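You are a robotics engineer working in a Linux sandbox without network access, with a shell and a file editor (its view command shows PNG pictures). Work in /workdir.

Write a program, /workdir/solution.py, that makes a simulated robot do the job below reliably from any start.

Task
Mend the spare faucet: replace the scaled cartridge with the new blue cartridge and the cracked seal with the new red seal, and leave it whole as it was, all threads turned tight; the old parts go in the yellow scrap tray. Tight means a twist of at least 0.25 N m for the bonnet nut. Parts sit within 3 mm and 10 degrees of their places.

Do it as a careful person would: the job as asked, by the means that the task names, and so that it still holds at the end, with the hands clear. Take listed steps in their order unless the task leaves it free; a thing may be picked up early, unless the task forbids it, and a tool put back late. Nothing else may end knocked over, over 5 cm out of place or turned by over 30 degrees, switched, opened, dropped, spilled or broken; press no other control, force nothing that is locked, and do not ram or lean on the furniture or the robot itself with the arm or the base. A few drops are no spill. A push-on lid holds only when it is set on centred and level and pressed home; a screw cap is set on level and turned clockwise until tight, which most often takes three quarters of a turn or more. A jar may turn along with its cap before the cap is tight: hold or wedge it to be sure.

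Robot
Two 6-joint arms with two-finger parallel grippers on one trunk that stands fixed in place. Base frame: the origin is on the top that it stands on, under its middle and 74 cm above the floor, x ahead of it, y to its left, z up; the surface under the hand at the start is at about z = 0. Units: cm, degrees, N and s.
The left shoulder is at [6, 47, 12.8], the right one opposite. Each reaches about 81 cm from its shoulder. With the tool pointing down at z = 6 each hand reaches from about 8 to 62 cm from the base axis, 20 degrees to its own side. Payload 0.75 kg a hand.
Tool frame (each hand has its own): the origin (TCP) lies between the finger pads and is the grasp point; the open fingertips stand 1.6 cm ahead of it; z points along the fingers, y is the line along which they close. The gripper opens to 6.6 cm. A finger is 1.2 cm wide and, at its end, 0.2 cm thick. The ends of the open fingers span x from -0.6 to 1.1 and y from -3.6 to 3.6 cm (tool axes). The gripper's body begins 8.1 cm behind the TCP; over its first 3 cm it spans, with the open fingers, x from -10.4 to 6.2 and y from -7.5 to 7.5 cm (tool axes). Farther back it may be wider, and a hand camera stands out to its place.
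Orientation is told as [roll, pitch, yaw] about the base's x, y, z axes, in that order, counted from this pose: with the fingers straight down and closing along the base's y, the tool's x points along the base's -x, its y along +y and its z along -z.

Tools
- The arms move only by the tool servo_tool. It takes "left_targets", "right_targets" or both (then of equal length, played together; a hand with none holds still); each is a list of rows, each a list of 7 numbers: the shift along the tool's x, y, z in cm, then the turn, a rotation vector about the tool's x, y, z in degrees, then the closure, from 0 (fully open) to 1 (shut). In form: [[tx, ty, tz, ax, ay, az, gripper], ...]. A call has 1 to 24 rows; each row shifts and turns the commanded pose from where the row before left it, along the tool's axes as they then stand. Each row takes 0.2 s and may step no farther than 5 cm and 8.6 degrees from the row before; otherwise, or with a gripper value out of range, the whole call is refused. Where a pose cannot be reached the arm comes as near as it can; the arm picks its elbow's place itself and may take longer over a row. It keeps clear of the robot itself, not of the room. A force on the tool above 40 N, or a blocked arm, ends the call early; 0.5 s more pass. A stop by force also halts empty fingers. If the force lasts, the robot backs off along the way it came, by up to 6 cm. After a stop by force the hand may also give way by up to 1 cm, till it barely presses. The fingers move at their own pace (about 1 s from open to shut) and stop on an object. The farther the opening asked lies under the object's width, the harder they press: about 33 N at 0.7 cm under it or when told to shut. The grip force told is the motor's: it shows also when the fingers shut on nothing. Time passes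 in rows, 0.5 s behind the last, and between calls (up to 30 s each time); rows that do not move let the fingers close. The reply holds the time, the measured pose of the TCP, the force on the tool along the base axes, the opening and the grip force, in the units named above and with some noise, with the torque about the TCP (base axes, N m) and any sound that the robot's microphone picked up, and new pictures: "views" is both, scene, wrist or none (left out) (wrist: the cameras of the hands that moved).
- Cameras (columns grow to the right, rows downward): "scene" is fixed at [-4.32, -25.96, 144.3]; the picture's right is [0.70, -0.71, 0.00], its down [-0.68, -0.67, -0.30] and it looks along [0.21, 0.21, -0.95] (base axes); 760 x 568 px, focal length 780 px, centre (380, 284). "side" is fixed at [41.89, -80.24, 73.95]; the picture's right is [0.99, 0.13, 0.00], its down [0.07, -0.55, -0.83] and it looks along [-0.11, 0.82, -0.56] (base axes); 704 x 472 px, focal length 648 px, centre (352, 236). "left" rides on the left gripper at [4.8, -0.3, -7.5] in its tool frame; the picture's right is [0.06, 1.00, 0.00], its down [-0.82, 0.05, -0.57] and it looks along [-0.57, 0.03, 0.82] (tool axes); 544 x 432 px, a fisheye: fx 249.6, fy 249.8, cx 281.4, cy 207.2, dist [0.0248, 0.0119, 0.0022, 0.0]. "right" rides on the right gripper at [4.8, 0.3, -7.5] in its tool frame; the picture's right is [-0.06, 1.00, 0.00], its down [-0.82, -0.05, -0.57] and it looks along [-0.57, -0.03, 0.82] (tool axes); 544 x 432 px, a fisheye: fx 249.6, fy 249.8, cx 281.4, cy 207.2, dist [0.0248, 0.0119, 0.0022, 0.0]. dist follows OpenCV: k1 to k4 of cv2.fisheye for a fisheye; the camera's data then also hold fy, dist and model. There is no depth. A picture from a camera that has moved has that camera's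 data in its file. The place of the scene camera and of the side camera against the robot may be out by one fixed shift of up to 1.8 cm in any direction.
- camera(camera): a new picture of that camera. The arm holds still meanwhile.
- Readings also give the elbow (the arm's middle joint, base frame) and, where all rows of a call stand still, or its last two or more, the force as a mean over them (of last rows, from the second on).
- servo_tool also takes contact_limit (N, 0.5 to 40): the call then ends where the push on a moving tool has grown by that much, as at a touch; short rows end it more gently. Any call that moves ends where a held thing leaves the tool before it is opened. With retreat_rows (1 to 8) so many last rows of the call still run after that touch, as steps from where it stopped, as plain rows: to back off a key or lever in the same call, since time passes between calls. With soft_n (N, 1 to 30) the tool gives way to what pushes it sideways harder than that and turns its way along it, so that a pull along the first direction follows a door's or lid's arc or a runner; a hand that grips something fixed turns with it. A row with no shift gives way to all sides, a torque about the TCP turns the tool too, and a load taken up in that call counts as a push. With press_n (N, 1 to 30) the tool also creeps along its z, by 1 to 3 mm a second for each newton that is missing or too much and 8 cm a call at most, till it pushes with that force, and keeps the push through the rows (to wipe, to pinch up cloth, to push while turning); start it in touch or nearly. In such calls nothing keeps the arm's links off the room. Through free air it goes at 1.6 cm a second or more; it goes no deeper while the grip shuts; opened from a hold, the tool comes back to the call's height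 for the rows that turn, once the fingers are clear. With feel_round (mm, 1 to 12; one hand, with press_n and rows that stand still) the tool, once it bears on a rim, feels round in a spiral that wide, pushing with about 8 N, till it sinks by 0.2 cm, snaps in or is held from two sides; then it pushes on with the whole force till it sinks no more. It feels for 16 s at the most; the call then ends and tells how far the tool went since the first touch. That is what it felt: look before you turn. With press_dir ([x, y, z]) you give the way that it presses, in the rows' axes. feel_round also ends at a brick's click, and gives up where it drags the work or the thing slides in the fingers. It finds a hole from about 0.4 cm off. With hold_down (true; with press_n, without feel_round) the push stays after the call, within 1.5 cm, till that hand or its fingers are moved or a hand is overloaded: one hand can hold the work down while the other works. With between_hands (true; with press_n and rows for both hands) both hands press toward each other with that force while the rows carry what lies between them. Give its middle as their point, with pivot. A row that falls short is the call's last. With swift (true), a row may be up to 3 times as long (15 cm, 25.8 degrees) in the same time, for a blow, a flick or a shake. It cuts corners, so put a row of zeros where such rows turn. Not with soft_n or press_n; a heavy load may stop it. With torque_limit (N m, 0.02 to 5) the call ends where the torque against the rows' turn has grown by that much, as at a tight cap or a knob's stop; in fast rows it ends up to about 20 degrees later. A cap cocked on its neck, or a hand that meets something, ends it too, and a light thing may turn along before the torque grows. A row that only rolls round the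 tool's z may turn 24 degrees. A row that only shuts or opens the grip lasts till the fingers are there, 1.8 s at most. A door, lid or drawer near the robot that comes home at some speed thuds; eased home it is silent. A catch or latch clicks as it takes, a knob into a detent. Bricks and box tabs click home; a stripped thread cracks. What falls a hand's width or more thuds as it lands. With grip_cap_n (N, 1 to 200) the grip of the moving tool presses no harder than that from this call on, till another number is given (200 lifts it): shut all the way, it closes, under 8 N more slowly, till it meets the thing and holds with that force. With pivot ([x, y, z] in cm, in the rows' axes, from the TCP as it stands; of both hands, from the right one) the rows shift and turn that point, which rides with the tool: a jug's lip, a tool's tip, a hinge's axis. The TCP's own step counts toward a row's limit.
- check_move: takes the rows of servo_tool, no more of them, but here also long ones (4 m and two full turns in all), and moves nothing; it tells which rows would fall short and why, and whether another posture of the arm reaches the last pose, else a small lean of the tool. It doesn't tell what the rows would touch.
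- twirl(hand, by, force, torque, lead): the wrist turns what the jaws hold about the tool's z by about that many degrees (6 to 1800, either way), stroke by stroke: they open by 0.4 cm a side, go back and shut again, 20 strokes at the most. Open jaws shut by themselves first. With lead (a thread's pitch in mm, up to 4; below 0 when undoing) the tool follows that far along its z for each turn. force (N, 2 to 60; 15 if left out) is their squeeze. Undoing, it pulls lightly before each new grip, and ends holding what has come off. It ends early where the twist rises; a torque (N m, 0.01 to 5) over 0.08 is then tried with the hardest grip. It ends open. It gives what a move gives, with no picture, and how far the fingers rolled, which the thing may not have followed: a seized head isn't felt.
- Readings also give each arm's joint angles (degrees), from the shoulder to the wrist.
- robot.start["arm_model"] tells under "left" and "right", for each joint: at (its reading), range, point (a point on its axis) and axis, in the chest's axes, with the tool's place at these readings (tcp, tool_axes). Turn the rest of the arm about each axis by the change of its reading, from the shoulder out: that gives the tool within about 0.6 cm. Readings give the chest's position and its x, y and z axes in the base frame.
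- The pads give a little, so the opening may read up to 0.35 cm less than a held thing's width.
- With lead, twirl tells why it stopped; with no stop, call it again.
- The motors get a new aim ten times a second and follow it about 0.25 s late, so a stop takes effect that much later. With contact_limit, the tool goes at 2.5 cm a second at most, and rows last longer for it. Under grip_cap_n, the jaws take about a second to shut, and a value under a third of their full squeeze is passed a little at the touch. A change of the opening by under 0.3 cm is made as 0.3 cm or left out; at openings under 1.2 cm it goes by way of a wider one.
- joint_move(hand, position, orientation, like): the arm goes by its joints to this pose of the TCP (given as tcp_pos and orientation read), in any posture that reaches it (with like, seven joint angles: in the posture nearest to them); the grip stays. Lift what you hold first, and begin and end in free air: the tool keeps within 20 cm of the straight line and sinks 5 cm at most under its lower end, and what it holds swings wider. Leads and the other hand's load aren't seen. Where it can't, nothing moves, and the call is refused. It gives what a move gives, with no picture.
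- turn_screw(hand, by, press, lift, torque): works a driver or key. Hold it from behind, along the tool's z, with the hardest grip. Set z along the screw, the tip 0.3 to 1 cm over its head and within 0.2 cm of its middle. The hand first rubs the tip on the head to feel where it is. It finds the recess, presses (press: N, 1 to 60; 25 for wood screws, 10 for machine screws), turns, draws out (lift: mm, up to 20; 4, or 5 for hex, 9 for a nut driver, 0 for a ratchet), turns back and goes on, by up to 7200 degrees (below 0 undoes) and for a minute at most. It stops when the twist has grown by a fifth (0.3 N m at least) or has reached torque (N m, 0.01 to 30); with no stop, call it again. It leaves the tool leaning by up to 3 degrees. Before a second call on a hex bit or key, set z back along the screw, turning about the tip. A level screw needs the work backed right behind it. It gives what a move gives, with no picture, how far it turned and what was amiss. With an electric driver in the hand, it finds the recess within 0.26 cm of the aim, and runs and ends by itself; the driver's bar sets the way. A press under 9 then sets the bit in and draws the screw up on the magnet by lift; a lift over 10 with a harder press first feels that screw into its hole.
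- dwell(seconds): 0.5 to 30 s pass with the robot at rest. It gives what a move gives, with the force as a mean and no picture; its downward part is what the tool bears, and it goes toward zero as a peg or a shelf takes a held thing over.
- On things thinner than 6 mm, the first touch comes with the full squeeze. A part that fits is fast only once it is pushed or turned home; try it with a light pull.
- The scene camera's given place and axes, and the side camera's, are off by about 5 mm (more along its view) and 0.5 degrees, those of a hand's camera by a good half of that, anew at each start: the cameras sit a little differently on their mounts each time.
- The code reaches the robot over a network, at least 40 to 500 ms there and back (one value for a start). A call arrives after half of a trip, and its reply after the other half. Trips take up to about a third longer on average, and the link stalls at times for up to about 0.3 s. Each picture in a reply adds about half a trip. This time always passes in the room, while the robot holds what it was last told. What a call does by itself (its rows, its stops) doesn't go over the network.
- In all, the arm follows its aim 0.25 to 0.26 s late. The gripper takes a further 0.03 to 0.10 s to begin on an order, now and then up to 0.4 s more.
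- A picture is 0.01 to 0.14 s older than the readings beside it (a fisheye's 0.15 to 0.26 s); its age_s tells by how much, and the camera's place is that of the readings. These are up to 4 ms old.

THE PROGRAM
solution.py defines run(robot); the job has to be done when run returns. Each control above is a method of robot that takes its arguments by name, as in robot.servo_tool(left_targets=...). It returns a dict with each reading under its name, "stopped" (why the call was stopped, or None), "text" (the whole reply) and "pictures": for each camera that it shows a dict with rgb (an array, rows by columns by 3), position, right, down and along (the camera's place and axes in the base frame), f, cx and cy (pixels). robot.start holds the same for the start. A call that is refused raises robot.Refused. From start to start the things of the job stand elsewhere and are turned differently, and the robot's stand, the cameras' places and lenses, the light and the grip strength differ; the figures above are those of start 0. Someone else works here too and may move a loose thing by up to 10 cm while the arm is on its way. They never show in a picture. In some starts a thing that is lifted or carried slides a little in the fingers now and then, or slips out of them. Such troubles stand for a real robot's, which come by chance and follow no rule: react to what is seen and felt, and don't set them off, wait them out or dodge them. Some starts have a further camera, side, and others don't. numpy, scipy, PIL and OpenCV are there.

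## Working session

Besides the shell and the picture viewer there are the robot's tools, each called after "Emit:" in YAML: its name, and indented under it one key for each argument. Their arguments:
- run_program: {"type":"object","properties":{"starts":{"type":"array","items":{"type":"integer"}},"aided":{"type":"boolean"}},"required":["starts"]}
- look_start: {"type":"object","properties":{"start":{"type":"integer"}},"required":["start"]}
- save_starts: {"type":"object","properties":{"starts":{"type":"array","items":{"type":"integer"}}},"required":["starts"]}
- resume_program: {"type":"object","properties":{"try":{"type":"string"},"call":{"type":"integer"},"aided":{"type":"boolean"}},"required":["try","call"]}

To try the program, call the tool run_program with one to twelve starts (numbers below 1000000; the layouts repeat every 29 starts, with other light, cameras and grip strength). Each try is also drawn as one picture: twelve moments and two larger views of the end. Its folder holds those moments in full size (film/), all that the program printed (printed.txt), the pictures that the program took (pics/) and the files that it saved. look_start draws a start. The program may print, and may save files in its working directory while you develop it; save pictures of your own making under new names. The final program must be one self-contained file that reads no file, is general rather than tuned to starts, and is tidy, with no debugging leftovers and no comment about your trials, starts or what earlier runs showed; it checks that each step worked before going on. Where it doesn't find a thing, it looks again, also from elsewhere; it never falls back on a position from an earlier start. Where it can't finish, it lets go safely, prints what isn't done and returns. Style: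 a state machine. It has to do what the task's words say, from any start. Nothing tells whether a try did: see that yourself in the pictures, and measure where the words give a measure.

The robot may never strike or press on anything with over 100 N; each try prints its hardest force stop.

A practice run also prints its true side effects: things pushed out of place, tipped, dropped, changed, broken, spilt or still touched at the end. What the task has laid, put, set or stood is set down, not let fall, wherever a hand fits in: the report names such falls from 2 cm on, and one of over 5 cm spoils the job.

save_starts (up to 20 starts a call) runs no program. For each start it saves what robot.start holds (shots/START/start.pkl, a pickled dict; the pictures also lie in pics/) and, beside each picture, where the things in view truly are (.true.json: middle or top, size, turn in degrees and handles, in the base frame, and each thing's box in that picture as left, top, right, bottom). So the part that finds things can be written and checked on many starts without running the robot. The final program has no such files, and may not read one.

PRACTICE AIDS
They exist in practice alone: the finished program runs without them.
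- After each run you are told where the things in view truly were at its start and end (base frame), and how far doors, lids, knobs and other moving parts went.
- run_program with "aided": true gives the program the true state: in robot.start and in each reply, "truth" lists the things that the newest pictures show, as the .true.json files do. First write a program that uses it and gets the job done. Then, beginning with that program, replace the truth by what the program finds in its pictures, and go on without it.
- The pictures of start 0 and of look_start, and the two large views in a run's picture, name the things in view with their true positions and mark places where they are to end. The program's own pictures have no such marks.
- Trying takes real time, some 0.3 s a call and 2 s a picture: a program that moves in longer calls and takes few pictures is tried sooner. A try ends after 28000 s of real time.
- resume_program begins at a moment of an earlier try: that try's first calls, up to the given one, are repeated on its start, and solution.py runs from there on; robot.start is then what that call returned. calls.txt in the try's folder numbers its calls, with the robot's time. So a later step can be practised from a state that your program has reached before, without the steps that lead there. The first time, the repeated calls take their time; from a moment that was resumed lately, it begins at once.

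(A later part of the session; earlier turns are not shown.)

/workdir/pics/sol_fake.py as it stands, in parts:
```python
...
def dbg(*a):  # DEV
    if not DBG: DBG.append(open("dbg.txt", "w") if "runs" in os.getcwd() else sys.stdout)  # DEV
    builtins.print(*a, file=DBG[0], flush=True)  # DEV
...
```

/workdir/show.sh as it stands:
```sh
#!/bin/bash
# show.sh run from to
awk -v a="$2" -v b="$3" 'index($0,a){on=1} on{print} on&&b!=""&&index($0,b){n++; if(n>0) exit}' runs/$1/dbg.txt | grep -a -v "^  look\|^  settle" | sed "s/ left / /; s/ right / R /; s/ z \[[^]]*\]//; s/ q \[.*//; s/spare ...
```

```bash
cd /workdir && W=260 ./show.sh 007_start3 "== at blue cart" ""
```

```text
== at blue cart t 195.6 #91 R [ 5.07 -12.14 8.09] w 4.0 0.0 F [1.0, 1.5, -5.8] [0.29, -0.09, 0.09] | new blue cartridge [ 5. -12.1 4.7] -151.0 0 [0.9, 8.4]
== blue cart gripped t 197.0 #92 R [ 5.16 -12.16 8.19] w 0.79 30.0 F [0.7, 1.5, 0.5] [0.3, -0.03, 0.06]
== blue cart lifted t 200.3 #94 R [ 5.03 -11.94 20.43] w 0.79 29.6 F [0.6, 1.5, -5.4] [0.17, -0.22, 0.07] | new blue cartridge [ 4.9 -12.1 17. ] -151.0 1 [13.2, 20.8] | new blue cartridge [ 0.3 -9.2 17.7] -90.0 1 [13.9, 21.5]
== blue cart aligned t 205.8 #96 R [-0.38 0.09 21.03] w 0.79 30.2 F [1.2, 1.5, 2.4] [-0.32, 0.06, 0.05] | new blue cartridge [-0.1 -0.1 17.5] -90.0 0 [13.7, 21.2]
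== blue cart aligned t 209.2 #100 R [-0.13 0.1 19.14] w 0.79 29.8 F [-4.6, -5.8, -3.3] [0.08, -0.08, -0.03] | new blue cartridge [ 0.1 -0.1 15.6] -91.0 1 [11.8, 19.4]
== blue cart lowered t 212.7 #102 R [-0. 0.06 15.78] w 0.79 30.0 F [-0.7, -1.0, 7.0] [-0.37, 0.05, 0.05] | new blue cartridge [ 0.2 -0.1 12.3] -91.0 1 [8.5, 16.0] | body [-1.4 -0.1 6.1] -90.0 0 [0.9, 11.3]
== blue cart pressed 8 t 215.1 #103 R [-0.01 0.17 15.76] w 0.79 29.8 F [2.4, 3.2, 10.6] [-0.29, 0.06, 0.03] | new blue cartridge [ 0.3 0. 12.3] -91.0 1 [8.5, 16.0] | body [-1.4 0. 6.1] -90.0 0 [0.9, 11.3]
== blue cart pressed 20 t 217.1 #104 R [-0.03 0.22 15.72] w 0.79 30.0 F [-0.8, -2.5, 21.1] [-0.35, 0.2, 0.04] | new blue cartridge [ 0.3 0.1 12.2] -90.0 1 [8.5, 16.0] | body [-1.4 0. 6.1] -90.0 0 [0.9, 11.3] | new blue cartridge [ 0.2 0. 12.3] -90.0 0 [8.5, 16.0] | body [-1.4 0. 6.1] -90.0 0 [0.9, 11.3]
== at red seal t 231.0 #113 R [ -3.94 -23.91 3.17] w 4.39 0.0 F [5.9, 4.1, -2.1] [-0.05, 0.11, 0.09] | new red seal [ -4. -24. 1.9] 90.0 0 [1.7, 2.1]
== red seal gripped t 233.2 #114 R [ -3.89 -23.98 3.18] w 2.99 8.5 F [3.0, 1.3, 0.9] [0.07, -0.08, -0.11]
== red seal lifted t 236.7 #116 R [ -4.05 -23.98 18.36] w 2.99 8.7 F [2.8, 1.8, -4.4] [0.19, -0.08, -0.02] | new red seal [ -4. -24.1 17.2] 86.0 1 [17.0, 17.4]
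== red seal aligned t 239.7 #117 R [-0.15 0.33 18.04] w 2.99 8.8 F [-7.8, -12.8, -4.0] [0.28, -0.09, 0.04] | new red seal [-0.1 0.2 16.9] 86.0 1 [16.6, 17.1]
== red seal aligned t 243.2 #121 R [ 0.16 -0.02 17.96] w 2.99 9.0 F [1.9, 2.9, -4.5] [0.22, -0.2, -0.03] | new red seal [ 0.3 -0.2 16.8] 86.0 1 [16.6, 17.1]
== red seal aligned t 245.8 #124 R [-0.08 0.15 17.51] w 2.99 9.3 F [10.4, 17.3, 2.8] [-0.23, 0.19, 0.02] | new red seal [ 0. 0. 16.3] 86.0 0 [16.1, 16.5]
== red seal lowered t 249.7 #126 R [-0.06 0.28 14.5 ] w 2.99 8.9 F [0.6, 0.2, 5.4] [-0.06, -0.13, 0.0] | new red seal [ 0. 0.1 13.5] 84.0 7 [13.0, 13.9] | body [-1.4 0. 6.1] -90.0 0 [0.9, 11.3]
== red seal pressed 8 t 252.1 #127 R [-0.07 0.23 13.68] w 2.99 8.8 F [3.6, 3.1, 8.8] [-0.26, 0.13, 0.04] | new red seal [ 0. 0.1 12.6] 84.0 6 [12.2, 13.0] | body [-1.4 0. 6.1] -90.0 0 [0.9, 11.3] | new red seal [ 0. 0.1 12.5] 85.0 0 [12.3, 12.7]
== over red seal t 260.1 #132 R [ 0.17 0.06 14.67] w 2.27 0.1 F [2.1, 5.3, -4.1] [0.14, -0.22, 0.02]
== red seal pressed 20 t 261.9 #133 R [ 0.18 0.07 14.63] w 2.3 0.3 F [1.6, 2.8, 12.2] [-0.26, 0.12, -0.03] | new red seal [ 0.1 0.1 12.5] 84.0 1 [12.3, 12.8] | body [-1.4 0. 6.1] -90.0 0 [0.9, 11.3] | new blue cartridge [ 0.2 0. 12.3] -90.0 0 [8.5, 16.0] | new red seal [ 0.1 0. 12.5] 85.0 0 [12.3, 12.7]
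== at nut t 274.6 #140 [-7.29 19.15 3.31] w 5.65 0.1 F [-3.7, 4.5, -1.6] [-0.18, -0.15, 0.06] | bonnet nut [-7.4 19.1 2.3] 65.0 0 [0.9, 3.6]
== nut gripped t 276.4 #141 [-7.3 19.04 3.35] w 4.36 29.9 F [-2.4, 1.7, 1.6] [0.15, 0.16, -0.07]
== nut lifted t 279.9 #143 [-7.39 19.09 19.44] w 4.36 29.6 F [-0.4, -0.7, -5.9] [-0.14, -0.22, -0.02] | bonnet nut [-7.2 19.1 18.3] 65.0 1 [16.9, 19.7]
== nut aligned t 282.7 #144 [-0.05 0.11 19.36] w 4.36 29.9 F [-7.0, 9.8, -4.2] [-0.23, -0.07, 0.01] | bonnet nut [ 0.1 0.2 18.2] 69.0 0 [16.8, 19.6]
== nut aligned t 285.0 #147 [-0.03 -0.06 18.79] w 4.36 29.3 F [-2.3, 3.2, -0.4] [-0.02, -0.12, -0.02] | bonnet nut [ 0.1 0. 17.6] 69.0 0 [16.3, 19.0]
== nut lowered t 289.2 #149 [-0.09 -0.11 13.41] w 4.36 29.4 F [1.2, -2.3, 8.4] [0.2, 0.02, -0.02] | body [-1.4 0. 6.1] -90.0 0 [0.9, 11.3] | bonnet nut [ 0.1 0. 12.3] 68.0 0 [10.9, 13.6]
== nut pressed 5 t 291.5 #150 [-0.1 -0.1 13.41] w 4.36 29.3 F [1.1, -1.8, 7.2] [0.31, 0.03, 0.07] | body [-1.4 0. 6.1] -90.0 0 [0.9, 11.3] | bonnet nut [ 0.1 0. 12.3] 68.0 0 [10.9, 13.6]
== at nut t 297.7 #154 [ 0.16 -0.01 13.17] w 5.65 0.0 F [-4.2, 5.7, -0.8] [0.02, 0.12, -0.01] | bonnet nut [ 0.1 0. 12.3] 68.0 0 [10.9, 13.6]
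== rolled back t 300.2 #155 [ 0.18 0.03 13.35] w 5.65 0.0 F [-5.2, 8.4, -1.1] [-0.08, 0.07, -0.02] | body [-1.4 0. 6.1] -90.0 0 [0.9, 11.3] | bonnet nut [ 0.1 0. 12.3] 68.0 0 [10.9, 13.6]
== nut turned t 308.1 #159 [-0.06 -0.02 12.54] w 4.28 26.5 F [-0.3, 1.0, 8.3] [0.39, -0.11, 0.05]
== rolled back t 313.6 #161 [-0.08 -0.04 12.01] w 5.62 0.0 F [-2.5, 2.6, 1.2] [0.04, -0.06, 0.0] | body [-1.4 0. 6.1] -90.0 0 [0.9, 11.3] | bonnet nut [ 0.1 0. 12.1] 107.0 0 [10.8, 13.5]
== nut turned t 319.4 #163 [-0.03 -0.01 11.71] w 4.28 29.3 F [3.8, -5.6, 14.5] [0.55, -0.16, 0.18]
== rolled back t 325.4 #165 [-0.06 -0.17 10.82] w 5.58 0.0 F [2.5, -2.9, 1.0] [-0.17, -0.09, -0.03] | body [-1.4 0.1 6.1] -89.0 0 [0.9, 11.3] | bonnet nut [ 0.1 0.1 12. ] 141.0 0 [10.7, 13.4]
 TEXT ['stopped in row 2 (left hand): the torque grew by the amount asked
== nut turned t 328.5 #167 [ 0.04 -0.65 10.88] w 4.9 28.9 F [0.5, -0.7, -7.1] [-0.11, -0.12, -0.37]
== rolled back t 331.0 #169 [-0. -0.19 10.84] w 5.58 0.0 F [1.9, -3.2, 1.3] [0.06, 0.12, -0.02] | body [-1.6 0.4 6.1] -90.0 0 [0.9, 11.3] | bonnet nut [-0.1 0.3 12. ] 140.0 0 [10.7, 13.4]
== nut turned t 337.9 #172 [-0.27 0.42 12.64] w 4.28 30.0 F [4.1, -8.4, -0.1] [0.38, -0.23, 0.05]
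== rolled back t 343.4 #174 [-0.15 0.63 12.77] w 5.58 0.0 F [-1.1, 2.3, -3.5] [-0.27, -0.06, 0.03] | body [-1.6 0.4 6.1] -90.0 0 [0.9, 11.3] | bonnet nut [-0.1 0.4 11.9] 170.0 0 [10.5, 13.2]
== nut turned t 349.4 #176 [-0.34 0.44 12.71] w 4.28 29.6 F [1.5, -3.7, 0.3] [0.04, 0.1, 0.05]
== rolled back t 354.5 #178 [-0.13 0.52 12.8 ] w 5.58 0.0 F [5.7, -8.5, -0.6] [-0.03, -0.07, -0.03] | body [-1.6 0.4 6.1] -90.0 0 [0.9, 11.3] | bonnet nut [-0.1 0.4 11.7] -158.0 0 [10.4, 13.1]
 TEXT ['stopped in row 13 (left hand): the torque grew by the amount asked
== nut turned t 360.0 #180 [ 0.44 1.04 12.78] w 4.25 28.8 F [3.1, 4.0, 1.3] [-0.43, -0.19, -0.39] | body [-1.6 0.5 6.1] -90.0 0 [0.9, 11.3] | bonnet nut [-0.1 0.5 11.6] -49.0 0 [10.3, 13.0]
== more t 362.2 #183 [ 0.5 1.02 12.73] w 4.18 27.8 F [5.6, -4.4, 4.4] [0.15, -0.03, 0.23] | body [-1.6 0.5 6.1] -90.0 0 [0.9, 11.3] | bonnet nut [-0.1 0.5 11.6] -49.0 0 [10.3, 13.0]
== more t 364.9 #185 [ 0.75 1.03 12.7 ] w 4.0 28.5 F [-3.6, 9.9, -0.2] [-0.31, -0.26, 0.15] | body [-1.6 0.5 6.1] -90.0 0 [0.9, 11.3] | bonnet nut [-0.1 0.5 11.6] -49.0 0 [10.3, 13.0]
== more t 367.0 #187 [ 0.93 1.04 12.69] w 3.89 25.8 F [1.3, 2.8, 0.0] [0.16, 0.08, 0.3] | body [-1.6 0.5 6.1] -90.0 0 [0.9, 11.3] | bonnet nut [-0.1 0.5 11.6] -49.0 0 [10.3, 13.0]
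== more t 369.7 #189 [ 1.19 1. 12.7 ] w 3.74 27.7 F [4.3, 1.1, -0.3] [0.09, -0.04, 0.19] | body [-1.6 0.5 6.1] -90.0 0 [0.9, 11.3] | bonnet nut [-0.1 0.5 11.6] -49.0 0 [10.3, 13.0]
== more t 372.4 #191 [ 1.81 1. 12.83] w 3.06 24.6 F [16.3, -13.0, 1.9] [-0.02, 0.14, 0.12] | body [-1.6 0.5 6.1] -90.0 0 [0.9, 11.3] | bonnet nut [-0.1 0.5 11.6] -49.0 0 [10.3, 13.0]
== more t 375.1 #193 [ 2.01 1.18 12.89] w 2.34 29.7 F [14.3, -8.6, 1.0] [-0.07, -0.16, 0.03] | body [-1.8 0.9 6.1] -88.0 0 [0.9, 11.3] | bonnet nut [-0.3 1. 11.6] -47.0 0 [10.3, 13.0] | new blue cartridge [-0.2 0.9 12.2] -88.0 0 [8.5, 16.0] | new red seal [-0.3 0.9 12.5] 86.0 0 [12.3, 12.7] | body [-1.8 0.9 6.1] -88.0 0 [0.9, 11.3] | bonnet nut [-0.3 1. 11.6] -47.0 0 [10.3, 13.0]
== at dome t 389.4 #200 [-1.71 32.95 3.44] w 6.59 0.0 F [-4.9, 1.4, -1.0] [0.04, -0.23, -0.01] | faucet dome [-1.7 32.9 2.1] -64.0 0 [0.0, 4.2]
== dome gripped t 391.3 #201 [-1.71 32.9 3.47] w 5.18 29.7 F [-1.9, 1.8, 0.3] [0.04, 0.17, -0.01]
== dome lifted t 395.1 #203 [-1.73 33.07 20.42] w 5.18 29.9 F [1.1, -1.6, -4.4] [-0.06, -0.17, 0.04] | faucet dome [-1.6 33. 18.9] -64.0 1 [16.8, 21.0]
== dome aligned t 398.5 #204 [-0.58 0.8 20.2 ] w 5.18 29.6 F [-7.3, 9.7, -4.8] [-0.16, -0.14, 0.01] | faucet dome [-0.4 0.8 18.8] -91.0 1 [16.6, 20.9]
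== dome aligned t 402.0 #208 [-0.5 0.94 19.84] w 5.18 29.7 F [8.7, -12.4, 2.9] [0.2, 0.08, 0.0] | faucet dome [-0.3 0.9 18.4] -90.0 1 [16.3, 20.6]
== dome lowered t 407.0 #210 [-0.51 0.96 13.47] w 5.18 29.9 F [1.1, -2.4, 7.2] [0.28, 0.13, -0.07] | faucet dome [-0.3 1. 12.1] -90.0 0 [10.0, 14.2] | body [-1.8 0.9 6.1] -88.0 0 [0.9, 11.3]
== dome pressed 8 t 409.4 #211 [-0.52 0.91 13.46] w 5.18 30.0 F [1.6, -2.7, 11.0] [0.3, 0.11, -0.05] | faucet dome [-0.3 0.9 12.1] -90.0 0 [10.0, 14.2] | body [-1.8 0.9 6.1] -88.0 0 [0.9, 11.3]
== dome pressed 16 t 411.4 #212 [-0.5 0.87 13.39] w 5.18 30.0 F [-0.6, 0.8, 17.6] [0.23, 0.09, -0.03] | faucet dome [-0.3 0.9 12.1] -90.0 1 [9.9, 14.2] | body [-1.8 0.9 6.1] -88.0 0 [0.9, 11.3]
== dome pressed 26 t 413.4 #213 [-0.4 0.67 12.56] w 5.18 29.5 F [-1.2, 1.0, 20.4] [0.23, 0.04, -0.03] | faucet dome [-0.3 0.9 12.1] -91.0 1 [9.9, 14.2] | body [-1.8 0.9 6.1] -89.0 0 [0.9, 11.3] | faucet dome [-0.3 1. 12.1] -91.0 0 [10.0, 14.2]
== at lever t 426.8 #220 [-1.6 12.32 2.86] w 4.03 0.7 F [-17.1, 9.1, 23.7] [0.39, 0.19, -0.04] | lever [-4.6 13. 1.7] -94.0 11 [-0.4, 3.7]
 TEXT ['stopped in row 1 (left hand): the force on the tool passed its limit at 47 N 
== lever gripped t 427.8 #221 [-1.47 12.59 2.86] w 3.64 0.1 F [0.9, -0.4, -1.6] [-0.18, -0.15, -0.2] | lever [-3.5 6. 18.6] -88.0 1 [17.3, 19.9]
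== lever aligned t 432.3 #223 [-0.47 1.19 18.34] w 2.63 30.1 F [-3.4, 6.7, -1.7] [-0.07, 0.05, -0.01] | lever [-3.6 1.1 17.8] -88.0 1 [16.6, 19.1]
== lever aligned t 433.6 #225 [-0.35 0.98 17.96] w 2.63 30.0 F [1.3, -2.5, 2.6] [0.12, 0.12, 0.03] | lever [-3.5 0.8 17.4] -88.0 1 [16.2, 18.7]
== lever aligned t 435.2 #227 [-0.28 1.13 17.99] w 2.63 30.0 F [-0.4, 1.2, -0.1] [-0.03, 0.07, -0.02] | lever [-3.5 0.9 17.4] -87.0 1 [16.2, 18.7]
== lever lowered t 437.6 #229 [-0.32 0.9 16.47] w 2.63 30.1 F [7.2, -12.6, 2.7] [0.15, 0.13, 0.07] | lever [-3.5 0.8 15.9] -87.0 0 [14.7, 17.1] | body [-1.8 0.9 6.1] -89.0 0 [0.9, 11.3]
== lever pressed 8 t 440.0 #230 [-0.32 0.91 16.44] w 2.63 30.0 F [3.4, -7.4, 9.1] [0.21, 0.21, 0.02] | lever [-3.5 0.8 15.9] -87.0 1 [14.6, 17.2] | body [-1.8 0.9 6.1] -89.0 0 [0.9, 11.3]
== lever pressed 16 t 442.1 #231 [-0.28 0.91 16.38] w 2.63 29.8 F [0.5, -3.1, 17.3] [0.17, 0.25, 0.04] | lever [-3.4 0.8 15.8] -88.0 3 [14.4, 17.2] | body [-1.8 0.9 6.1] -89.0 0 [0.9, 11.3]
 TEXT ['heard: snap']
== lever pressed 26 t 444.1 #232 [-0.24 0.86 16.15] w 2.56 30.3 F [-2.0, 1.2, 28.1] [0.14, 0.24, -0.02] | lever [-3.4 0.8 15.8] -88.0 0 [14.6, 17.0] | body [-1.8 0.9 6.1] -89.0 0 [0.9, 11.3]
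 TEXT ['heard: snap'] | new blue cartridge [-0.2 0.9 12.2] -88.0 0 [8.5, 16.0] | new red seal [-0.3 0.9 12.5] 86.0 0 [12.3, 12.7] | faucet dome [-0.3 0.9 12. ] -91.0 0 [9.9, 14.1] | lever [-3.4 0.8 15.8] -88.0 0 [14.6, 17.0] | body [-1.8 0.9 6.1] -89.0 0 [0.9, 11.3] | bonnet nut [-0.3 0.9 11.6] -47.0 0 [10.3, 13.0] | scaled cartridge [ 8.2 17.7 5.1] -63.0 0 [1.3, 8.8] | cracked seal [ 8.1 17.6 5.3] -63.0 0 [5.1, 5.5]
```

```bash
cd /workdir
W=200 ./show.sh 007_start5 "== at lever" "" | head -9; echo; echo ---20;  W=230 ./show.sh 007_start20 "== at seal" "" | grep -v "view" | head -16; echo ---7; W=230 ./show.sh 007_start7 "== at seal" "" | grep -v "view\|aligned\|rolled back"
```

```text
== at lever t 9.4 #8 [-0. -0.06 16.02] w 4.6 0.0 F [2.1, -4.5, 2.6] [0.07, 0.12, 0.03]
 TEXT ['left hand out of reach, approached as far as the arm can: row 4 (row 4: the arm would meet the other arm; short by 0.5 cm and 0.0 degrees)', 'heard: pop']
== lever pulled t 12.2 #10 [ 0.11 -0.02 17.17] w 2.52 33.0 F [-6.0, 13.5, -5.5] [-0.2, -0.22, -0.05] | lever [-3.1 0. 17.1] -90.0 1 [15.8, 18.3] | body [-1.5 0. 6.1] -90.0 0 [0.9, 11.3]
 TEXT ['left hand out of reach, approached as far as the arm can: row 1 (row 1: the arm would meet the other arm; short by 1.3 cm and 1.0 degrees)']
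 TEXT ["stopped in row 3 (left hand): the force on the tool changed by as much as was asked
== lever down t 14.7 #12 [ 0.07 0.05 16.47] w 2.52 33.1 F [-4.9, 11.5, -6.1] [-0.3, -0.16, -0.04]
Traceback (most recent call last):
 File "solution.py", line 490, in run

---20

== at seal t 134.3 #67 [ 0.03 -0.12 13.93] w 3.76 0.0 F [-1.5, 1.2, 3.4] [0.11, -0.02, -0.01]
== seal gripped t 135.9 #69 [-0.18 -0.28 13.78] w 2.93 8.8 F [-0.1, -0.7, 4.0] [-0.04, 0.06, 0.01] | cracked seal [ 0.1 0. 12.6] -90.0 2 [12.3, 12.8]
== seal lifted t 138.6 #71 [ 0.17 0.13 18.67] w 2.93 8.6 F [0.3, -0.9, -6.5] [-0.33, -0.06, 0.0] | body [-1.5 -0.1 6.1] -90.0 0 [0.9, 11.3] | scaled cartridge [ 0.6 0.4 17.1] -91.0 2 [13.3, 21.0] | cracked seal [ 0.5 0.4 17.5] -91.0 2 [17.2, 17.7]
== cracked down t 143.1 #73 [ 7.97 17.51 6.72] w 2.93 9.2 F [1.8, -0.7, 4.1] [0.18, 0.24, 0.04]
== cracked parked t 145.9 #75 [ 6.57 18.19 10.96] w 3.84 0.0 F [0.8, -0.4, -7.2] [-0.1, -0.27, -0.09] | cracked seal [ 8.3 17.7 5.3] -56.0 0 [5.1, 5.5]
== at blue cart t 165.8 #83 R [ -1.6 -12.21 7.82] w 4.01 0.1 F [1.2, 0.2, 3.2] [-0.21, 0.13, 0.14] | new blue cartridge [ -1.6 -12.2 4.7] -26.0 0 [0.9, 8.4]
== blue cart gripped t 167.2 #84 R [ -1.6 -12.21 7.77] w 0.0 25.2 F [1.8, 0.2, 2.9] [-0.13, 0.19, 0.14]
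== blue cart lifted t 170.2 #86 R [ -1.57 -12.23 20.54] w 0.0 25.4 F [1.6, 1.1, -5.8] [0.05, -0.26, -0.1] | new blue cartridge [ -6.8 -10.8 2.5] -121.0 90 [0.3, 4.7] | new blue cartridge [ -6.8 -10.8 2.5] -121.0 90 [0.3, 4.7]
Traceback (most recent call last):
 File "solution.py", line 490, in run
 explore(robot)
 ~~~~~~~^^^^^^^
 File "solution.py", line 597, in explore
 bring(b, "blue cart", 11.7, Rc, V(0.1, 0, 0) * (START % 3))
 ~~~~~^^^^^^^^^^^^^^^^^^^^^^^^^^^^^^^^^^^^^^^^^^^^^^^^^^^^^^
---7

== at seal t 140.1 #70 [ 0.11 -0.1 13.95] w 3.82 0.1 F [-6.6, 9.5, -2.7] [-0.23, -0.08, 0.03]
== seal gripped t 142.0 #72 [-0.1 -0.25 13.92] w 2.93 8.6 F [-6.7, 8.9, 0.3] [-0.22, -0.09, 0.0] | cracked seal [ 0.1 0. 12.5] -88.0 1 [12.3, 12.8]
== seal lifted t 144.9 #74 [ 0.2 0.06 18.72] w 2.93 8.2 F [1.0, -1.7, -5.5] [-0.22, -0.15, 0.03] | body [-1.4 -0.1 6.1] -90.0 0 [0.9, 11.3] | scaled cartridge [ 0.6 0.3 17. ] -90.0 1 [13.2, 20.8] | cracked seal [ 0.4 0.3 17.3] -88.0 1 [17.1, 17.5]
== cracked down t 149.6 #76 [ 8.15 17.37 6.86] w 2.93 8.6 F [0.4, -0.2, 3.5] [0.09, 0.24, 0.03]
== cracked parked t 152.5 #78 [ 6.73 18.26 10.97] w 3.82 0.1 F [2.0, -1.3, -5.9] [-0.09, -0.24, 0.0] | cracked seal [ 8.3 17.5 5.3] -61.0 0 [5.1, 5.5]
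== at blue cart t 171.2 #86 R [ -5.06 -13.19 7.85] w 4.01 0.0 F [-2.8, -5.3, 1.4] [-0.2, 0.07, -0.11] | new blue cartridge [ -5.1 -13.2 4.7] -144.0 0 [0.9, 8.4]
== blue cart gripped t 172.6 #87 R [ -5.02 -13.11 7.85] w 0.55 30.0 F [-2.9, -4.9, 1.5] [-0.16, -0.02, -0.05]
== blue cart lifted t 175.7 #89 R [ -5.15 -13.35 20.58] w 0.55 29.7 F [0.8, 2.5, -5.9] [0.22, -0.13, 0.08] | new blue cartridge [ -5.6 -13.9 17.6] -144.0 8 [13.6, 21.5] | new blue cartridge [ 0.4 -9.8 17.5] -90.0 9 [13.5, 21.4]
 TEXT ["stopped in row 4 (right hand): the force on the tool changed by as much as was asked
== blue cart lowered t 186.4 #99 R [ 0. 0.69 18.09] w 0.53 30.4 F [1.8, 3.5, 1.8] [0.24, -0.08, -0.07] | new blue cartridge [ 0.2 0. 14.9] -90.0 8 [11.0, 18.9] | body [-1.4 -0.1 6.1] -90.0 0 [0.9, 11.3]
 TEXT ['the R tool went since the first touch: [-0.22, 0.3, -2.84]', 'stopped in row 5 (right hand): it sank and bears again, or is held from two sides
== blue cart pressed 12 t 202.4 #100 R [-0.25 0.98 15.2 ] w 0.46 29.9 F [-1.6, -2.5, -0.7] [-0.15, -0.06, 0.03] | new blue cartridge [ 0.2 -0.1 12.3] -84.0 3 [8.5, 16.2] | body [-1.4 0. 6.1] -90.0 0 [0.9, 11.3]
== blue cart pressed 8 t 204.2 #101 R [-0.07 1.21 15.15] w 0.46 30.0 F [6.3, 8.8, 10.1] [-0.4, 0.18, 0.07] | new blue cartridge [ 0.3 0. 12.2] -85.0 0 [8.5, 16.0] | body [-1.4 0. 6.1] -90.0 0 [0.9, 11.3]
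== blue cart pressed 20 t 205.9 #102 R [-0.04 1.3 15.13] w 0.46 29.8 F [2.5, 2.6, 18.4] [-0.47, 0.22, 0.0] | new blue cartridge [ 0.3 0. 12.3] -87.0 1 [8.5, 16.0] | body [-1.4 0. 6.1] -90.0 0 [0.9, 11.3] | new blue cartridge [ 0.2 -0.1 12.3] -95.0 0 [8.5, 16.0] | body [-1.4 -0.1 6.1] -90.0 0 [0.9, 11.3]
== at red seal t 215.9 #108 R [ -4. -23.97 3.2 ] w 4.44 0.1 F [-4.0, -4.6, 3.2] [-0.16, 0.18, 0.18] | new red seal [ -4. -24. 1.9] 90.0 0 [1.7, 2.1]
== red seal gripped t 218.0 #109 R [ -3.8 -23.81 3.28] w 2.93 7.9 F [-2.6, -1.9, 1.6] [0.1, -0.16, -0.08]
== red seal lifted t 221.7 #111 R [ -4.25 -24.03 18.39] w 2.9 8.5 F [0.4, 0.7, -6.7] [0.22, -0.16, -0.07] | new red seal [ -4.2 -24.2 17.1] 96.0 19 [16.3, 17.9]
 TEXT ["stopped in row 3 (right hand): the force on the tool changed by as much as was asked
== red seal lowered t 228.6 #118 R [-0.01 0.02 17.8 ] w 2.9 8.2 F [3.8, 4.7, -0.5] [0.01, 0.08, 0.01] | new red seal [ 0.1 -0.1 16.5] 96.0 20 [15.7, 17.3] | body [-1.4 -0.1 6.1] -90.0 0 [0.9, 11.3]
 TEXT ['the R tool went since the first touch: [0.14, 0.25, -0.68]', 'stopped in row 5 (right hand): it sank and bears again, or is held from two sides
== red seal pressed 12 t 236.9 #119 R [ 0.16 0.4 13.51] w 2.9 7.9 F [-0.8, -0.5, 1.6] [0.14, -0.18, -0.01] | new red seal [ 0.2 0.1 12.5] 98.0 1 [12.3, 12.7] | body [-1.4 -0.1 6.1] -90.0 0 [0.9, 11.3]
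== red seal pressed 8 t 238.7 #120 R [ 0.18 0.43 13.5 ] w 2.9 8.2 F [0.3, 0.9, 11.0] [-0.4, 0.09, -0.02] | new red seal [ 0.2 0.1 12.5] 98.0 1 [12.3, 12.8] | body [-1.4 -0.1 6.1] -90.0 0 [0.9, 11.3] | new red seal [ 0.1 0. 12.5] 99.0 0 [12.3, 12.7]
== over red seal t 248.2 #127 R [ 0.15 -0.16 15.01] w 2.3 0.2 F [-0.2, -3.2, -3.9] [0.28, -0.06, -0.08]
== red seal pressed 20 t 249.9 #128 R [ 0.23 0.06 14.61] w 2.33 0.9 F [0.4, 1.4, 13.5] [-0.34, 0.24, 0.07] | new red seal [ 0.2 0. 12.5] 97.0 2 [12.3, 12.8] | body [-1.4 -0.1 6.1] -90.0 0 [0.9, 11.3] | new blue cartridge [ 0.3 -0.1 12.3] -93.0 0 [8.5, 16.0] | new red seal [ 0.1 -0.1 12.5] 99.0 0 [12.3, 12.7]
== at nut t 260.0 #134 [-7.24 18.63 3.19] w 5.62 0.0 F [-4.6, 4.4, 1.2] [-0.04, 0.02, 0.03] | bonnet nut [-7.2 18.6 2.3] 72.0 0 [0.9, 3.6]
== nut gripped t 261.6 #135 [-7.16 18.62 3.26] w 4.42 30.0 F [-3.0, 0.9, -0.5] [0.02, -0.07, -0.04]
== nut lifted t 265.0 #137 [-7.51 18.71 19.56] w 4.42 29.8 F [1.5, -2.3, -6.2] [-0.25, -0.14, -0.02] | bonnet nut [-7.3 18.7 18.6] 72.0 1 [17.2, 19.9]
== nut lowered t 274.3 #144 [-0.36 -0.11 13.67] w 4.42 29.8 F [0.5, -0.1, 2.9] [0.24, 0.08, 0.0] | body [-1.4 -0.1 6.1] -90.0 0 [0.9, 11.3] | bonnet nut [ 0. -0.1 12.6] 76.0 1 [11.2, 14.0]
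== nut pressed 5 t 276.2 #145 [-0.25 -0.12 13.33] w 4.42 30.4 F [-0.3, -0.1, 9.4] [0.29, 0.17, 0.01] | body [-1.4 -0.1 6.1] -90.0 0 [0.9, 11.3] | bonnet nut [ 0.1 -0.1 12.3] 76.0 0 [10.9, 13.6]
== at nut t 282.1 #150 [ 0.03 -0.08 13.2 ] w 5.62 0.1 F [-0.1, -1.4, -4.3] [-0.16, -0.19, 0.02] | bonnet nut [ 0.1 -0.1 12.3] 76.0 0 [10.9, 13.6]
== nut turned t 291.6 #155 [-0.09 -0.01 12.71] w 4.3 29.0 F [2.5, -2.9, 12.0] [0.59, 0.07, 0.07]
== nut turned t 301.7 #159 [ 0.02 -0.13 12.17] w 4.3 30.4 F [4.5, -6.8, 10.8] [0.47, 0.03, 0.07]
== nut turned t 312.0 #163 [ 0.03 -0.2 11.79] w 4.3 30.5 F [3.1, -6.8, 6.3] [0.32, 0.13, 0.07]
== nut turned t 324.2 #169 [ 0.01 -0.11 12.73] w 4.3 30.1 F [-6.3, 8.1, 0.1] [0.2, -0.29, 0.08]
 TEXT ['stopped in row 13 (left hand): the torque grew by the amount asked
== nut turned t 333.7 #173 [ 0.93 0.39 12.66] w 4.08 25.9 F [-0.2, 5.2, -0.4] [-0.74, -0.37, -0.27] | body [-1.3 -0.1 6.1] -90.0 0 [0.9, 11.3] | bonnet nut [ 0.2 -0.1 11.6] -50.0 0 [10.3, 13.0]
== more t 335.4 #176 [ 0.99 0.44 12.59] w 3.96 27.2 F [-2.7, 7.8, -1.0] [-0.24, -0.23, 0.19] | body [-1.3 -0.1 6.1] -90.0 0 [0.9, 11.3] | bonnet nut [ 0.2 -0.1 11.6] -50.0 0 [10.3, 13.0]
== more t 337.7 #178 [ 1.21 0.45 12.57] w 3.82 29.7 F [1.9, 1.1, 0.6] [-0.36, -0.31, 0.22] | body [-1.4 -0.1 6.1] -90.0 0 [0.9, 11.3] | bonnet nut [ 0.1 -0.1 11.6] -50.0 0 [10.3, 13.0]
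== more t 339.4 #180 [ 1.44 0.42 12.58] w 3.7 26.0 F [6.6, -4.9, 0.1] [0.29, -0.06, 0.24] | body [-1.4 -0.1 6.1] -90.0 0 [0.9, 11.3] | bonnet nut [ 0.1 -0.1 11.6] -50.0 0 [10.3, 13.0]
== more t 341.6 #182 [ 2.14 0.6 12.74] w 2.83 25.3 F [15.2, -11.5, 0.9] [0.08, 0.21, 0.09] | body [-1.5 0.2 6.1] -89.0 0 [0.9, 11.3] | bonnet nut [ 0. 0.2 11.6] -49.0 0 [10.3, 13.0]
 TEXT ['stopped in row 4 (left hand): the held thing the tool
== more t 343.8 #184 [ 2.75 0.75 12.96] w 0.0 24.0 F [2.1, -1.4, 0.1] [0.11, 0.21, 0.0] | body [-1.7 0.6 6.1] -88.0 0 [0.9, 11.3] | bonnet nut [-0.2 0.6 11.6] -47.0 0 [10.3, 13.0]
== more t 345.5 #186 [ 2.79 0.76 12.96] w 0.0 23.4 F [-0.7, 0.8, -0.5] [0.06, -0.04, 0.02] | body [-1.7 0.6 6.1] -88.0 0 [0.9, 11.3] | bonnet nut [-0.2 0.6 11.6] -47.0 0 [10.3, 13.0] | new blue cartridge [ 0.1 -2.6 13.8] -90.0 15 [9.7, 17.8] | new red seal [-0.1 -2.6 14. ] 102.0 15 [13.4, 14.6] | body [-1.6 -1.1 7.8] -88.0 15 [0.9, 14.8] | bonnet nut [ 0. -2.4 13.2] -46.0 15 [11.1, 15.3]
 TEXT ['stopped in row 3 (left hand): the force on the tool passed its limit at 54 N 
 TEXT ['stopped in row 1 (left hand): the force on the tool passed its limit at 54 N 
 TEXT ['stopped in row 1 (left hand): the force on the tool passed its limit at 46 N 
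 TEXT ['stopped in row 1 (left hand): the force on the tool passed its limit at 56 N 
== at dome t 359.7 #194 [-1. 31.59 6.04] w 6.6 0.0 F [-2.4, 0.7, 3.8] [0.21, -0.31, 0.05] | faucet dome [ 0.2 33.2 2.1] -65.0 0 [0.0, 4.2]
== dome gripped t 361.4 #195 [-0.81 31.8 6.16] w 0.0 22.9 F [0.7, 1.3, 4.7] [0.12, 0.2, -0.07]
== dome lifted t 364.3 #197 [ 0.05 33.6 20.17] w 0.0 23.4 F [1.9, 0.0, -5.2] [-0.11, -0.23, 0.02] | faucet dome [ 0.8 32.8 2.1] -63.0 0 [0.0, 4.2]
Traceback (most recent call last):
 File "solution.py", line 490, in run
 explore(robot)
 ~~~~~~~^^^^^^^
 File "solution.py", line 632, in explore
 bring(a, "dome", 16.3, Rl); lower(a, "dome", 9.9, Rl); press(a, "dome", 8); press(a, "dome", 16); press(a, "dome", 26)
 ~~~~~^^^^^^^^^^^^^^^^^^^^^
 File "solution.py", line 531, in bring
 if n == 0: a.move((V(p[0], p[1], a.pose()[0][2]), R), (p + 0.7 * UP, R), look=True)
 ~~~~~~^^^^^^^^^^^^^^^^^^^^^^^^^^^^^^^^^^^^^^^^^^^^^^^^^^^^^^^^^^^^^^^^^^
 File "solution.py", line 423, in move
 arrived = self.follow(self.path(poses, step, 7.5), **options)
 ~~~~~~~~~^^^^^^^^^^^^^^^^^^
 File "solution.py", line 388, in path
 raise Trouble("the %s hand does not reach %s" % (self.side, np.round(p, 1)))
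<run_path>.Trouble: the hand does not reach [-0.9 1.3 37.2]
```

```bash
cd /workdir && W=200 ./show.sh 007_start6 "== at blue cart" "== red seal lowered" | grep -v "view\|rolled back" | head -14; echo ---25; W=200 ./show.sh 007_start25 "== nut lowered" "" | grep -v "view\|aligned" | sed 's/| body [^|]*//' | head -42
```

```text
== at blue cart t 182.8 #102 R [ -7.57 -14.6 8.1 ] w 4.0 0.1 F [4.7, 8.2, -1.6] [-0.1, 0.26, 0.04] | new blue cartridge [ -7.7 -14.6 4.7] -80.0 0 [0.9, 8.4]
== blue cart gripped t 184.2 #103 R [ -7.61 -14.61 8.04] w 0.8 33.3 F [6.0, 7.5, -0.1] [-0.1, 0.24, 0.01]
== blue cart lifted t 187.0 #105 R [ -7.78 -14.69 20.89] w 0.8 32.9 F [0.0, 0.1, -6.6] [0.29, -0.07, -0.11] | new blue cartridge [ -7.4 -14.6 17.6] -81.0 0 [13.9, 21.4] | new blue cartridge [ 0.5 -9.2 17.5] -91.0 0 [13.7, 21.2]
== blue cart aligned t 190.4 #107 R [-0.39 0.04 20.53] w 0.8 32.6 F [3.4, 7.9, 4.5] [-0.28, -0.02, 0.0] | new blue cartridge [-0.1 0.1 17.2] -90.0 1 [13.4, 21.0]
== blue cart aligned t 192.8 #111 R [-0.19 -0.34 18.88] w 0.8 32.8 F [-3.4, -6.6, -5.8] [0.22, -0.09, -0.02] | new blue cartridge [ 0.1 -0.2 15.7] -91.0 0 [12.0, 19.5]
== blue cart aligned t 195.3 #115 R [-0.16 -0.26 18.55] w 0.8 32.9 F [1.8, 3.5, 0.4] [0.26, -0.01, -0.03] | new blue cartridge [ 0.1 -0.3 15.2] -90.0 1 [11.4, 19.0]
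 TEXT ["stopped in row 3 (right hand): the force on the tool changed by as much as was asked
== blue cart lowered t 196.6 #117 R [-0.14 -0.26 18.31] w 0.8 33.4 F [-2.9, -4.1, -2.4] [0.35, -0.14, -0.06] | new blue cartridge [ 0.1 -0.3 15. ] -90.0 2 [11.2, 18.8] | body [-1.4 -0.1 6.1] -90.0 0 [0.9, 11.3]
 TEXT ['the R tool went since the first touch: [0.06, 0.3, -2.71]', 'stopped in row 5 (right hand): it sank and bears again, or is held from two sides
== blue cart pressed 12 t 202.6 #118 R [-0.07 0.08 15.53] w 0.8 33.5 F [5.5, 10.6, 8.0] [-0.48, 0.05, 0.05] | new blue cartridge [ 0.2 0. 12.3] -89.0 3 [8.5, 16.1] | body [-1.4 -0.1 6.1] -90.0 0 [0.9, 11.3]
== blue cart pressed 8 t 204.2 #119 R [-0.04 0.12 15.55] w 0.8 33.2 F [3.9, 6.2, 11.0] [-0.57, 0.13, 0.1] | new blue cartridge [ 0.3 0.1 12.3] -89.0 3 [8.5, 16.1] | body [-1.4 -0.1 6.1] -90.0 0 [0.9, 11.3]
== blue cart pressed 20 t 205.8 #120 R [-0.06 0.15 15.51] w 0.8 33.0 F [0.1, -4.8, 18.8] [-0.58, 0.19, 0.04] | new blue cartridge [ 0.3 0.1 12.3] -90.0 3 [8.5, 16.1] | body [-1.4 -0.1 6.1] -90.0 0 [0.9, 11.3] | new blue cartridge [ 0.2 -0.1 12.3] -91.0 0 [8.5, 16.0] | body [-1.4 0. 6.1] -90.0 0 [0.9, 11.3]
== at red seal t 217.5 #129 R [ -3.94 -24. 3.07] w 4.4 0.0 F [1.2, 2.2, 1.9] [0.11, -0.23, 0.01] | new red seal [ -4. -24. 1.9] 90.0 0 [1.7, 2.1]
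---25

== nut lowered t 275.1 #148 [-0.28 -0.25 14.15] w 4.4 26.9 F [1.5, -1.4, 3.6] [0.12, 0.2, 0.0] | bonnet nut [-0.1 -0.1 13. ] 73.0 0 [11.6, 14.3]
== nut pressed 5 t 277.3 #149 [-0.19 -0.18 13.42] w 4.38 26.8 F [1.6, -1.3, 13.0] [0.27, 0.15, 0.03] | bonnet nut [ 0. 0. 12.3] 71.0 0 [10.9, 13.6]
== at nut t 284.2 #154 [ 0.12 -0.02 13.25] w 5.58 0.1 F [6.5, -8.9, -1.6] [-0.19, -0.04, 0.05] | bonnet nut [ 0. 0. 12.3] 71.0 0 [10.9, 13.6]
== rolled back t 286.6 #155 [-0.03 0.1 13.55] w 5.58 0.1 F [2.3, -4.6, -3.5] [-0.1, -0.06, 0.02] | bonnet nut [ 0. 0. 12.3] 71.0 0 [10.9, 13.6]
== nut turned t 293.2 #158 [-0.15 -0.15 12.75] w 4.32 26.3 F [4.4, -6.6, 9.0] [0.06, 0.28, 0.06]
== rolled back t 299.1 #160 [-0.12 -0.07 12.45] w 5.62 0.1 F [4.2, -5.4, 2.8] [0.12, 0.2, -0.01] | bonnet nut [ 0. 0. 12.1] 105.0 0 [10.8, 13.5]
== nut turned t 304.9 #162 [-0.24 -0.02 12.17] w 4.3 26.8 F [1.3, -3.7, 14.2] [0.14, 0.28, 0.1]
== rolled back t 310.7 #164 [-0.06 -0.05 11.24] w 5.6 0.1 F [0.6, 0.6, 1.3] [0.02, 0.0, -0.04] | bonnet nut [ 0. 0. 12.] 138.0 0 [10.6, 13.4]
 TEXT ['stopped in row 2 (left hand): the torque grew by the amount asked
== nut turned t 313.6 #166 [-0.29 -0.7 11.32] w 4.86 26.4 F [0.4, -1.4, -1.3] [-0.07, 0.21, -0.45] | bonnet nut [-0.3 0.4 12. ] 136.0 0 [10.6, 13.4]
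== more t 315.7 #169 [-0.25 -0.8 11.3 ] w 4.79 25.4 F [6.8, -13.9, 0.9] [0.13, -0.07, 0.28] | bonnet nut [-0.3 0.4 12. ] 136.0 0 [10.6, 13.4]
== more t 317.6 #171 [-0.3 -0.83 11.32] w 4.76 24.1 F [-1.5, -1.9, -0.8] [-0.34, -0.32, 0.52] | bonnet nut [-0.3 0.4 12. ] 136.0 0 [10.6, 13.4]
== more t 320.1 #173 [-0.54 -1.14 11.34] w 4.34 24.9 F [8.0, -16.1, -0.4] [-0.19, -0.03, -0.01] | bonnet nut [-0.3 0.4 12. ] 136.0 0 [10.6, 13.4]
== more t 322.7 #175 [-0.77 -1.2 11.38] w 4.04 23.2 F [5.2, -12.8, 0.3] [-0.2, -0.11, 0.12] | bonnet nut [-0.4 0.6 12. ] 136.0 0 [10.6, 13.4]
== more t 325.2 #177 [-1.05 -1.37 11.35] w 3.42 27.2 F [6.2, -15.0, 0.3] [-0.04, 0.43, -0.3] | bonnet nut [-0.3 0.7 12. ] 125.0 0 [10.6, 13.4]
== more t 327.2 #179 [-1.19 -1.35 11.33] w 3.37 26.6 F [-0.4, -7.7, -0.3] [-0.39, 0.01, 0.07] | bonnet nut [-0.3 0.7 12. ] 121.0 0 [10.6, 13.4] | new blue cartridge [ 1.7 -0.8 12.3] -101.0 0 [8.5, 16.0] | new red seal [ 1.5 -0.7 12.5] 67.0 0 [12.3, 12.7] | body [ 0.1 -0.5 6.1] -98.0 0 [0.9, 11.3] | bonnet nut [ 1.5 -0.7 12. ] 39.0 0 [10.6, 13.3]
== at dome t 342.0 #187 [-1.53 32.86 3.6 ] w 6.58 0.0 F [8.7, -3.2, -1.6] [0.1, 0.2, -0.07] | faucet dome [-1.6 32.9 2.1] -59.0 0 [0.0, 4.2]
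== dome gripped t 343.7 #188 [-1.52 32.89 3.58] w 5.17 27.1 F [1.7, -0.9, 0.3] [-0.16, -0.12, 0.03]
== dome lifted t 347.1 #190 [-1.58 33.1 20.34] w 5.18 26.8 F [0.7, -0.3, -6.3] [-0.08, -0.21, 0.01] | faucet dome [-1.7 33.1 18.7] -60.0 1 [16.6, 20.9]
 TEXT ["stopped in row 2 (left hand): the force on the tool changed by as much as was asked
== dome lowered t 358.5 #201 [ 1.58 -0.77 19.8 ] w 5.17 27.1 F [0.4, 0.8, -1.4] [-0.19, -0.07, -0.01] | faucet dome [ 1.6 -0.6 18.2] -85.0 1 [16.1, 20.4] 
 TEXT ['the tool went since the first touch: [0.0, -0.1, -0.33]']
== dome pressed 12 t 380.5 #202 [ 1.58 -1.04 13.34] w 5.11 25.4 F [0.0, 5.8, 5.1] [-0.32, -0.17, -0.02] | faucet dome [ 1.5 -0.7 12.1] -78.0 0 [10.0, 14.2] 
== dome pressed 8 t 382.4 #203 [ 1.58 -1.07 13.33] w 5.11 25.5 F [2.3, 1.8, 12.2] [0.11, 0.2, -0.07] | faucet dome [ 1.5 -0.8 12.1] -78.0 0 [10.0, 14.2] 
== dome pressed 16 t 384.3 #204 [ 1.59 -1.16 13.3 ] w 5.11 25.4 F [2.4, 2.8, 20.4] [0.34, 0.26, 0.01] | faucet dome [ 1.5 -0.8 12.1] -79.0 0 [10.0, 14.2] 
== dome pressed 26 t 386.2 #205 [ 1.68 -1.29 12.85] w 5.14 26.4 F [1.7, 3.2, 22.7] [0.29, 0.18, 0.02] | faucet dome [ 1.5 -0.8 12.1] -79.0 0 [10.0, 14.2] | faucet dome [ 1.5 -0.8 12.1] -78.0 0 [10.0, 14.2]
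 TEXT ['stopped in row 4 (left hand): the force on the tool passed its limit at 40 N 
 TEXT ['stopped in row 1 (left hand): the force on the tool passed its limit at 40 N 
== at lever t 399.7 #212 [-1.4 12.02 2.9 ] w 4.06 1.4 F [-7.6, 2.3, 13.2] [0.14, 0.08, 0.05] | lever [-4. 12.6 1.7] -90.0 11 [-0.4, 3.7]
== lever gripped t 401.1 #213 [-1.32 12.03 2.89] w 2.66 27.0 F [-6.1, 1.7, 12.1] [0.21, 0.02, 0.06] | lever [-2.3 6.8 17.4] -92.0 1 [16.1, 18.7]
 TEXT ['stopped in row 6 (left hand): the force on the tool passed its limit at 46 N 
== lever lowered t 414.3 #225 [ 1.15 -1.5 18.56] w 2.65 26.8 F [-3.5, 6.2, 1.8] [-0.12, 0.05, -0.16] | lever [-1.6 -1.4 17.9] -93.0 2 [16.5, 19.2] 
 TEXT ['the tool went since the first touch: [0.17, 1.18, -0.53]']
== lever pressed 12 t 420.9 #226 [ 1.32 -0.28 17.97] w 2.65 27.5 F [-1.4, 9.6, 11.8] [-0.04, 0.11, -0.09] | lever [-1.4 -0.2 17.2] -91.0 3 [15.8, 18.7] 
== lever pressed 8 t 422.8 #227 [ 1.32 -0.3 17.95] w 2.65 26.9 F [-2.4, 9.1, 15.0] [0.04, 0.29, -0.05] | lever [-1.4 -0.2 17.2] -91.0 3 [15.7, 18.6] 
== lever pressed 16 t 424.7 #228 [ 1.36 -0.27 17.9 ] w 2.65 27.2 F [-3.8, 12.2, 19.2] [0.01, 0.35, -0.1] | lever [-1.4 -0.2 17.1] -91.0 4 [15.6, 18.6] 
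== lever pressed 26 t 426.6 #229 [ 1.39 -0.28 17.82] w 2.65 26.9 F [-7.6, 16.7, 29.0] [-0.09, 0.58, -0.15] | lever [-1.3 -0.1 17. ] -91.0 5 [15.4, 18.6] 
 TEXT ['stopped in row 1 (left hand): the force on the tool passed its limit at 45 N  | new blue cartridge [ 2.1 -1.4 12.3] -102.0 0 [8.5, 16.0] | new red seal [ 1.9 -1.4 12.5] 61.0 0 [12.3, 12.7] | faucet dome [ 2. -1.3 12.2] -76.0 1 [10.0, 14.4] | lever [-17.8 6.3 1.1] 68.0 178 [-0.2, 2.5] | bonnet nut [ 2. -1.4 12. ] 45.0 0 [10.6, 13.3] | scaled cartridge [ 8.6 17.5 5.1] -63.0 0 [1.3, 8.8] | cracked seal [ 8.4 17.4 5.3] -63.0 0 [5.1, 5.5]
```

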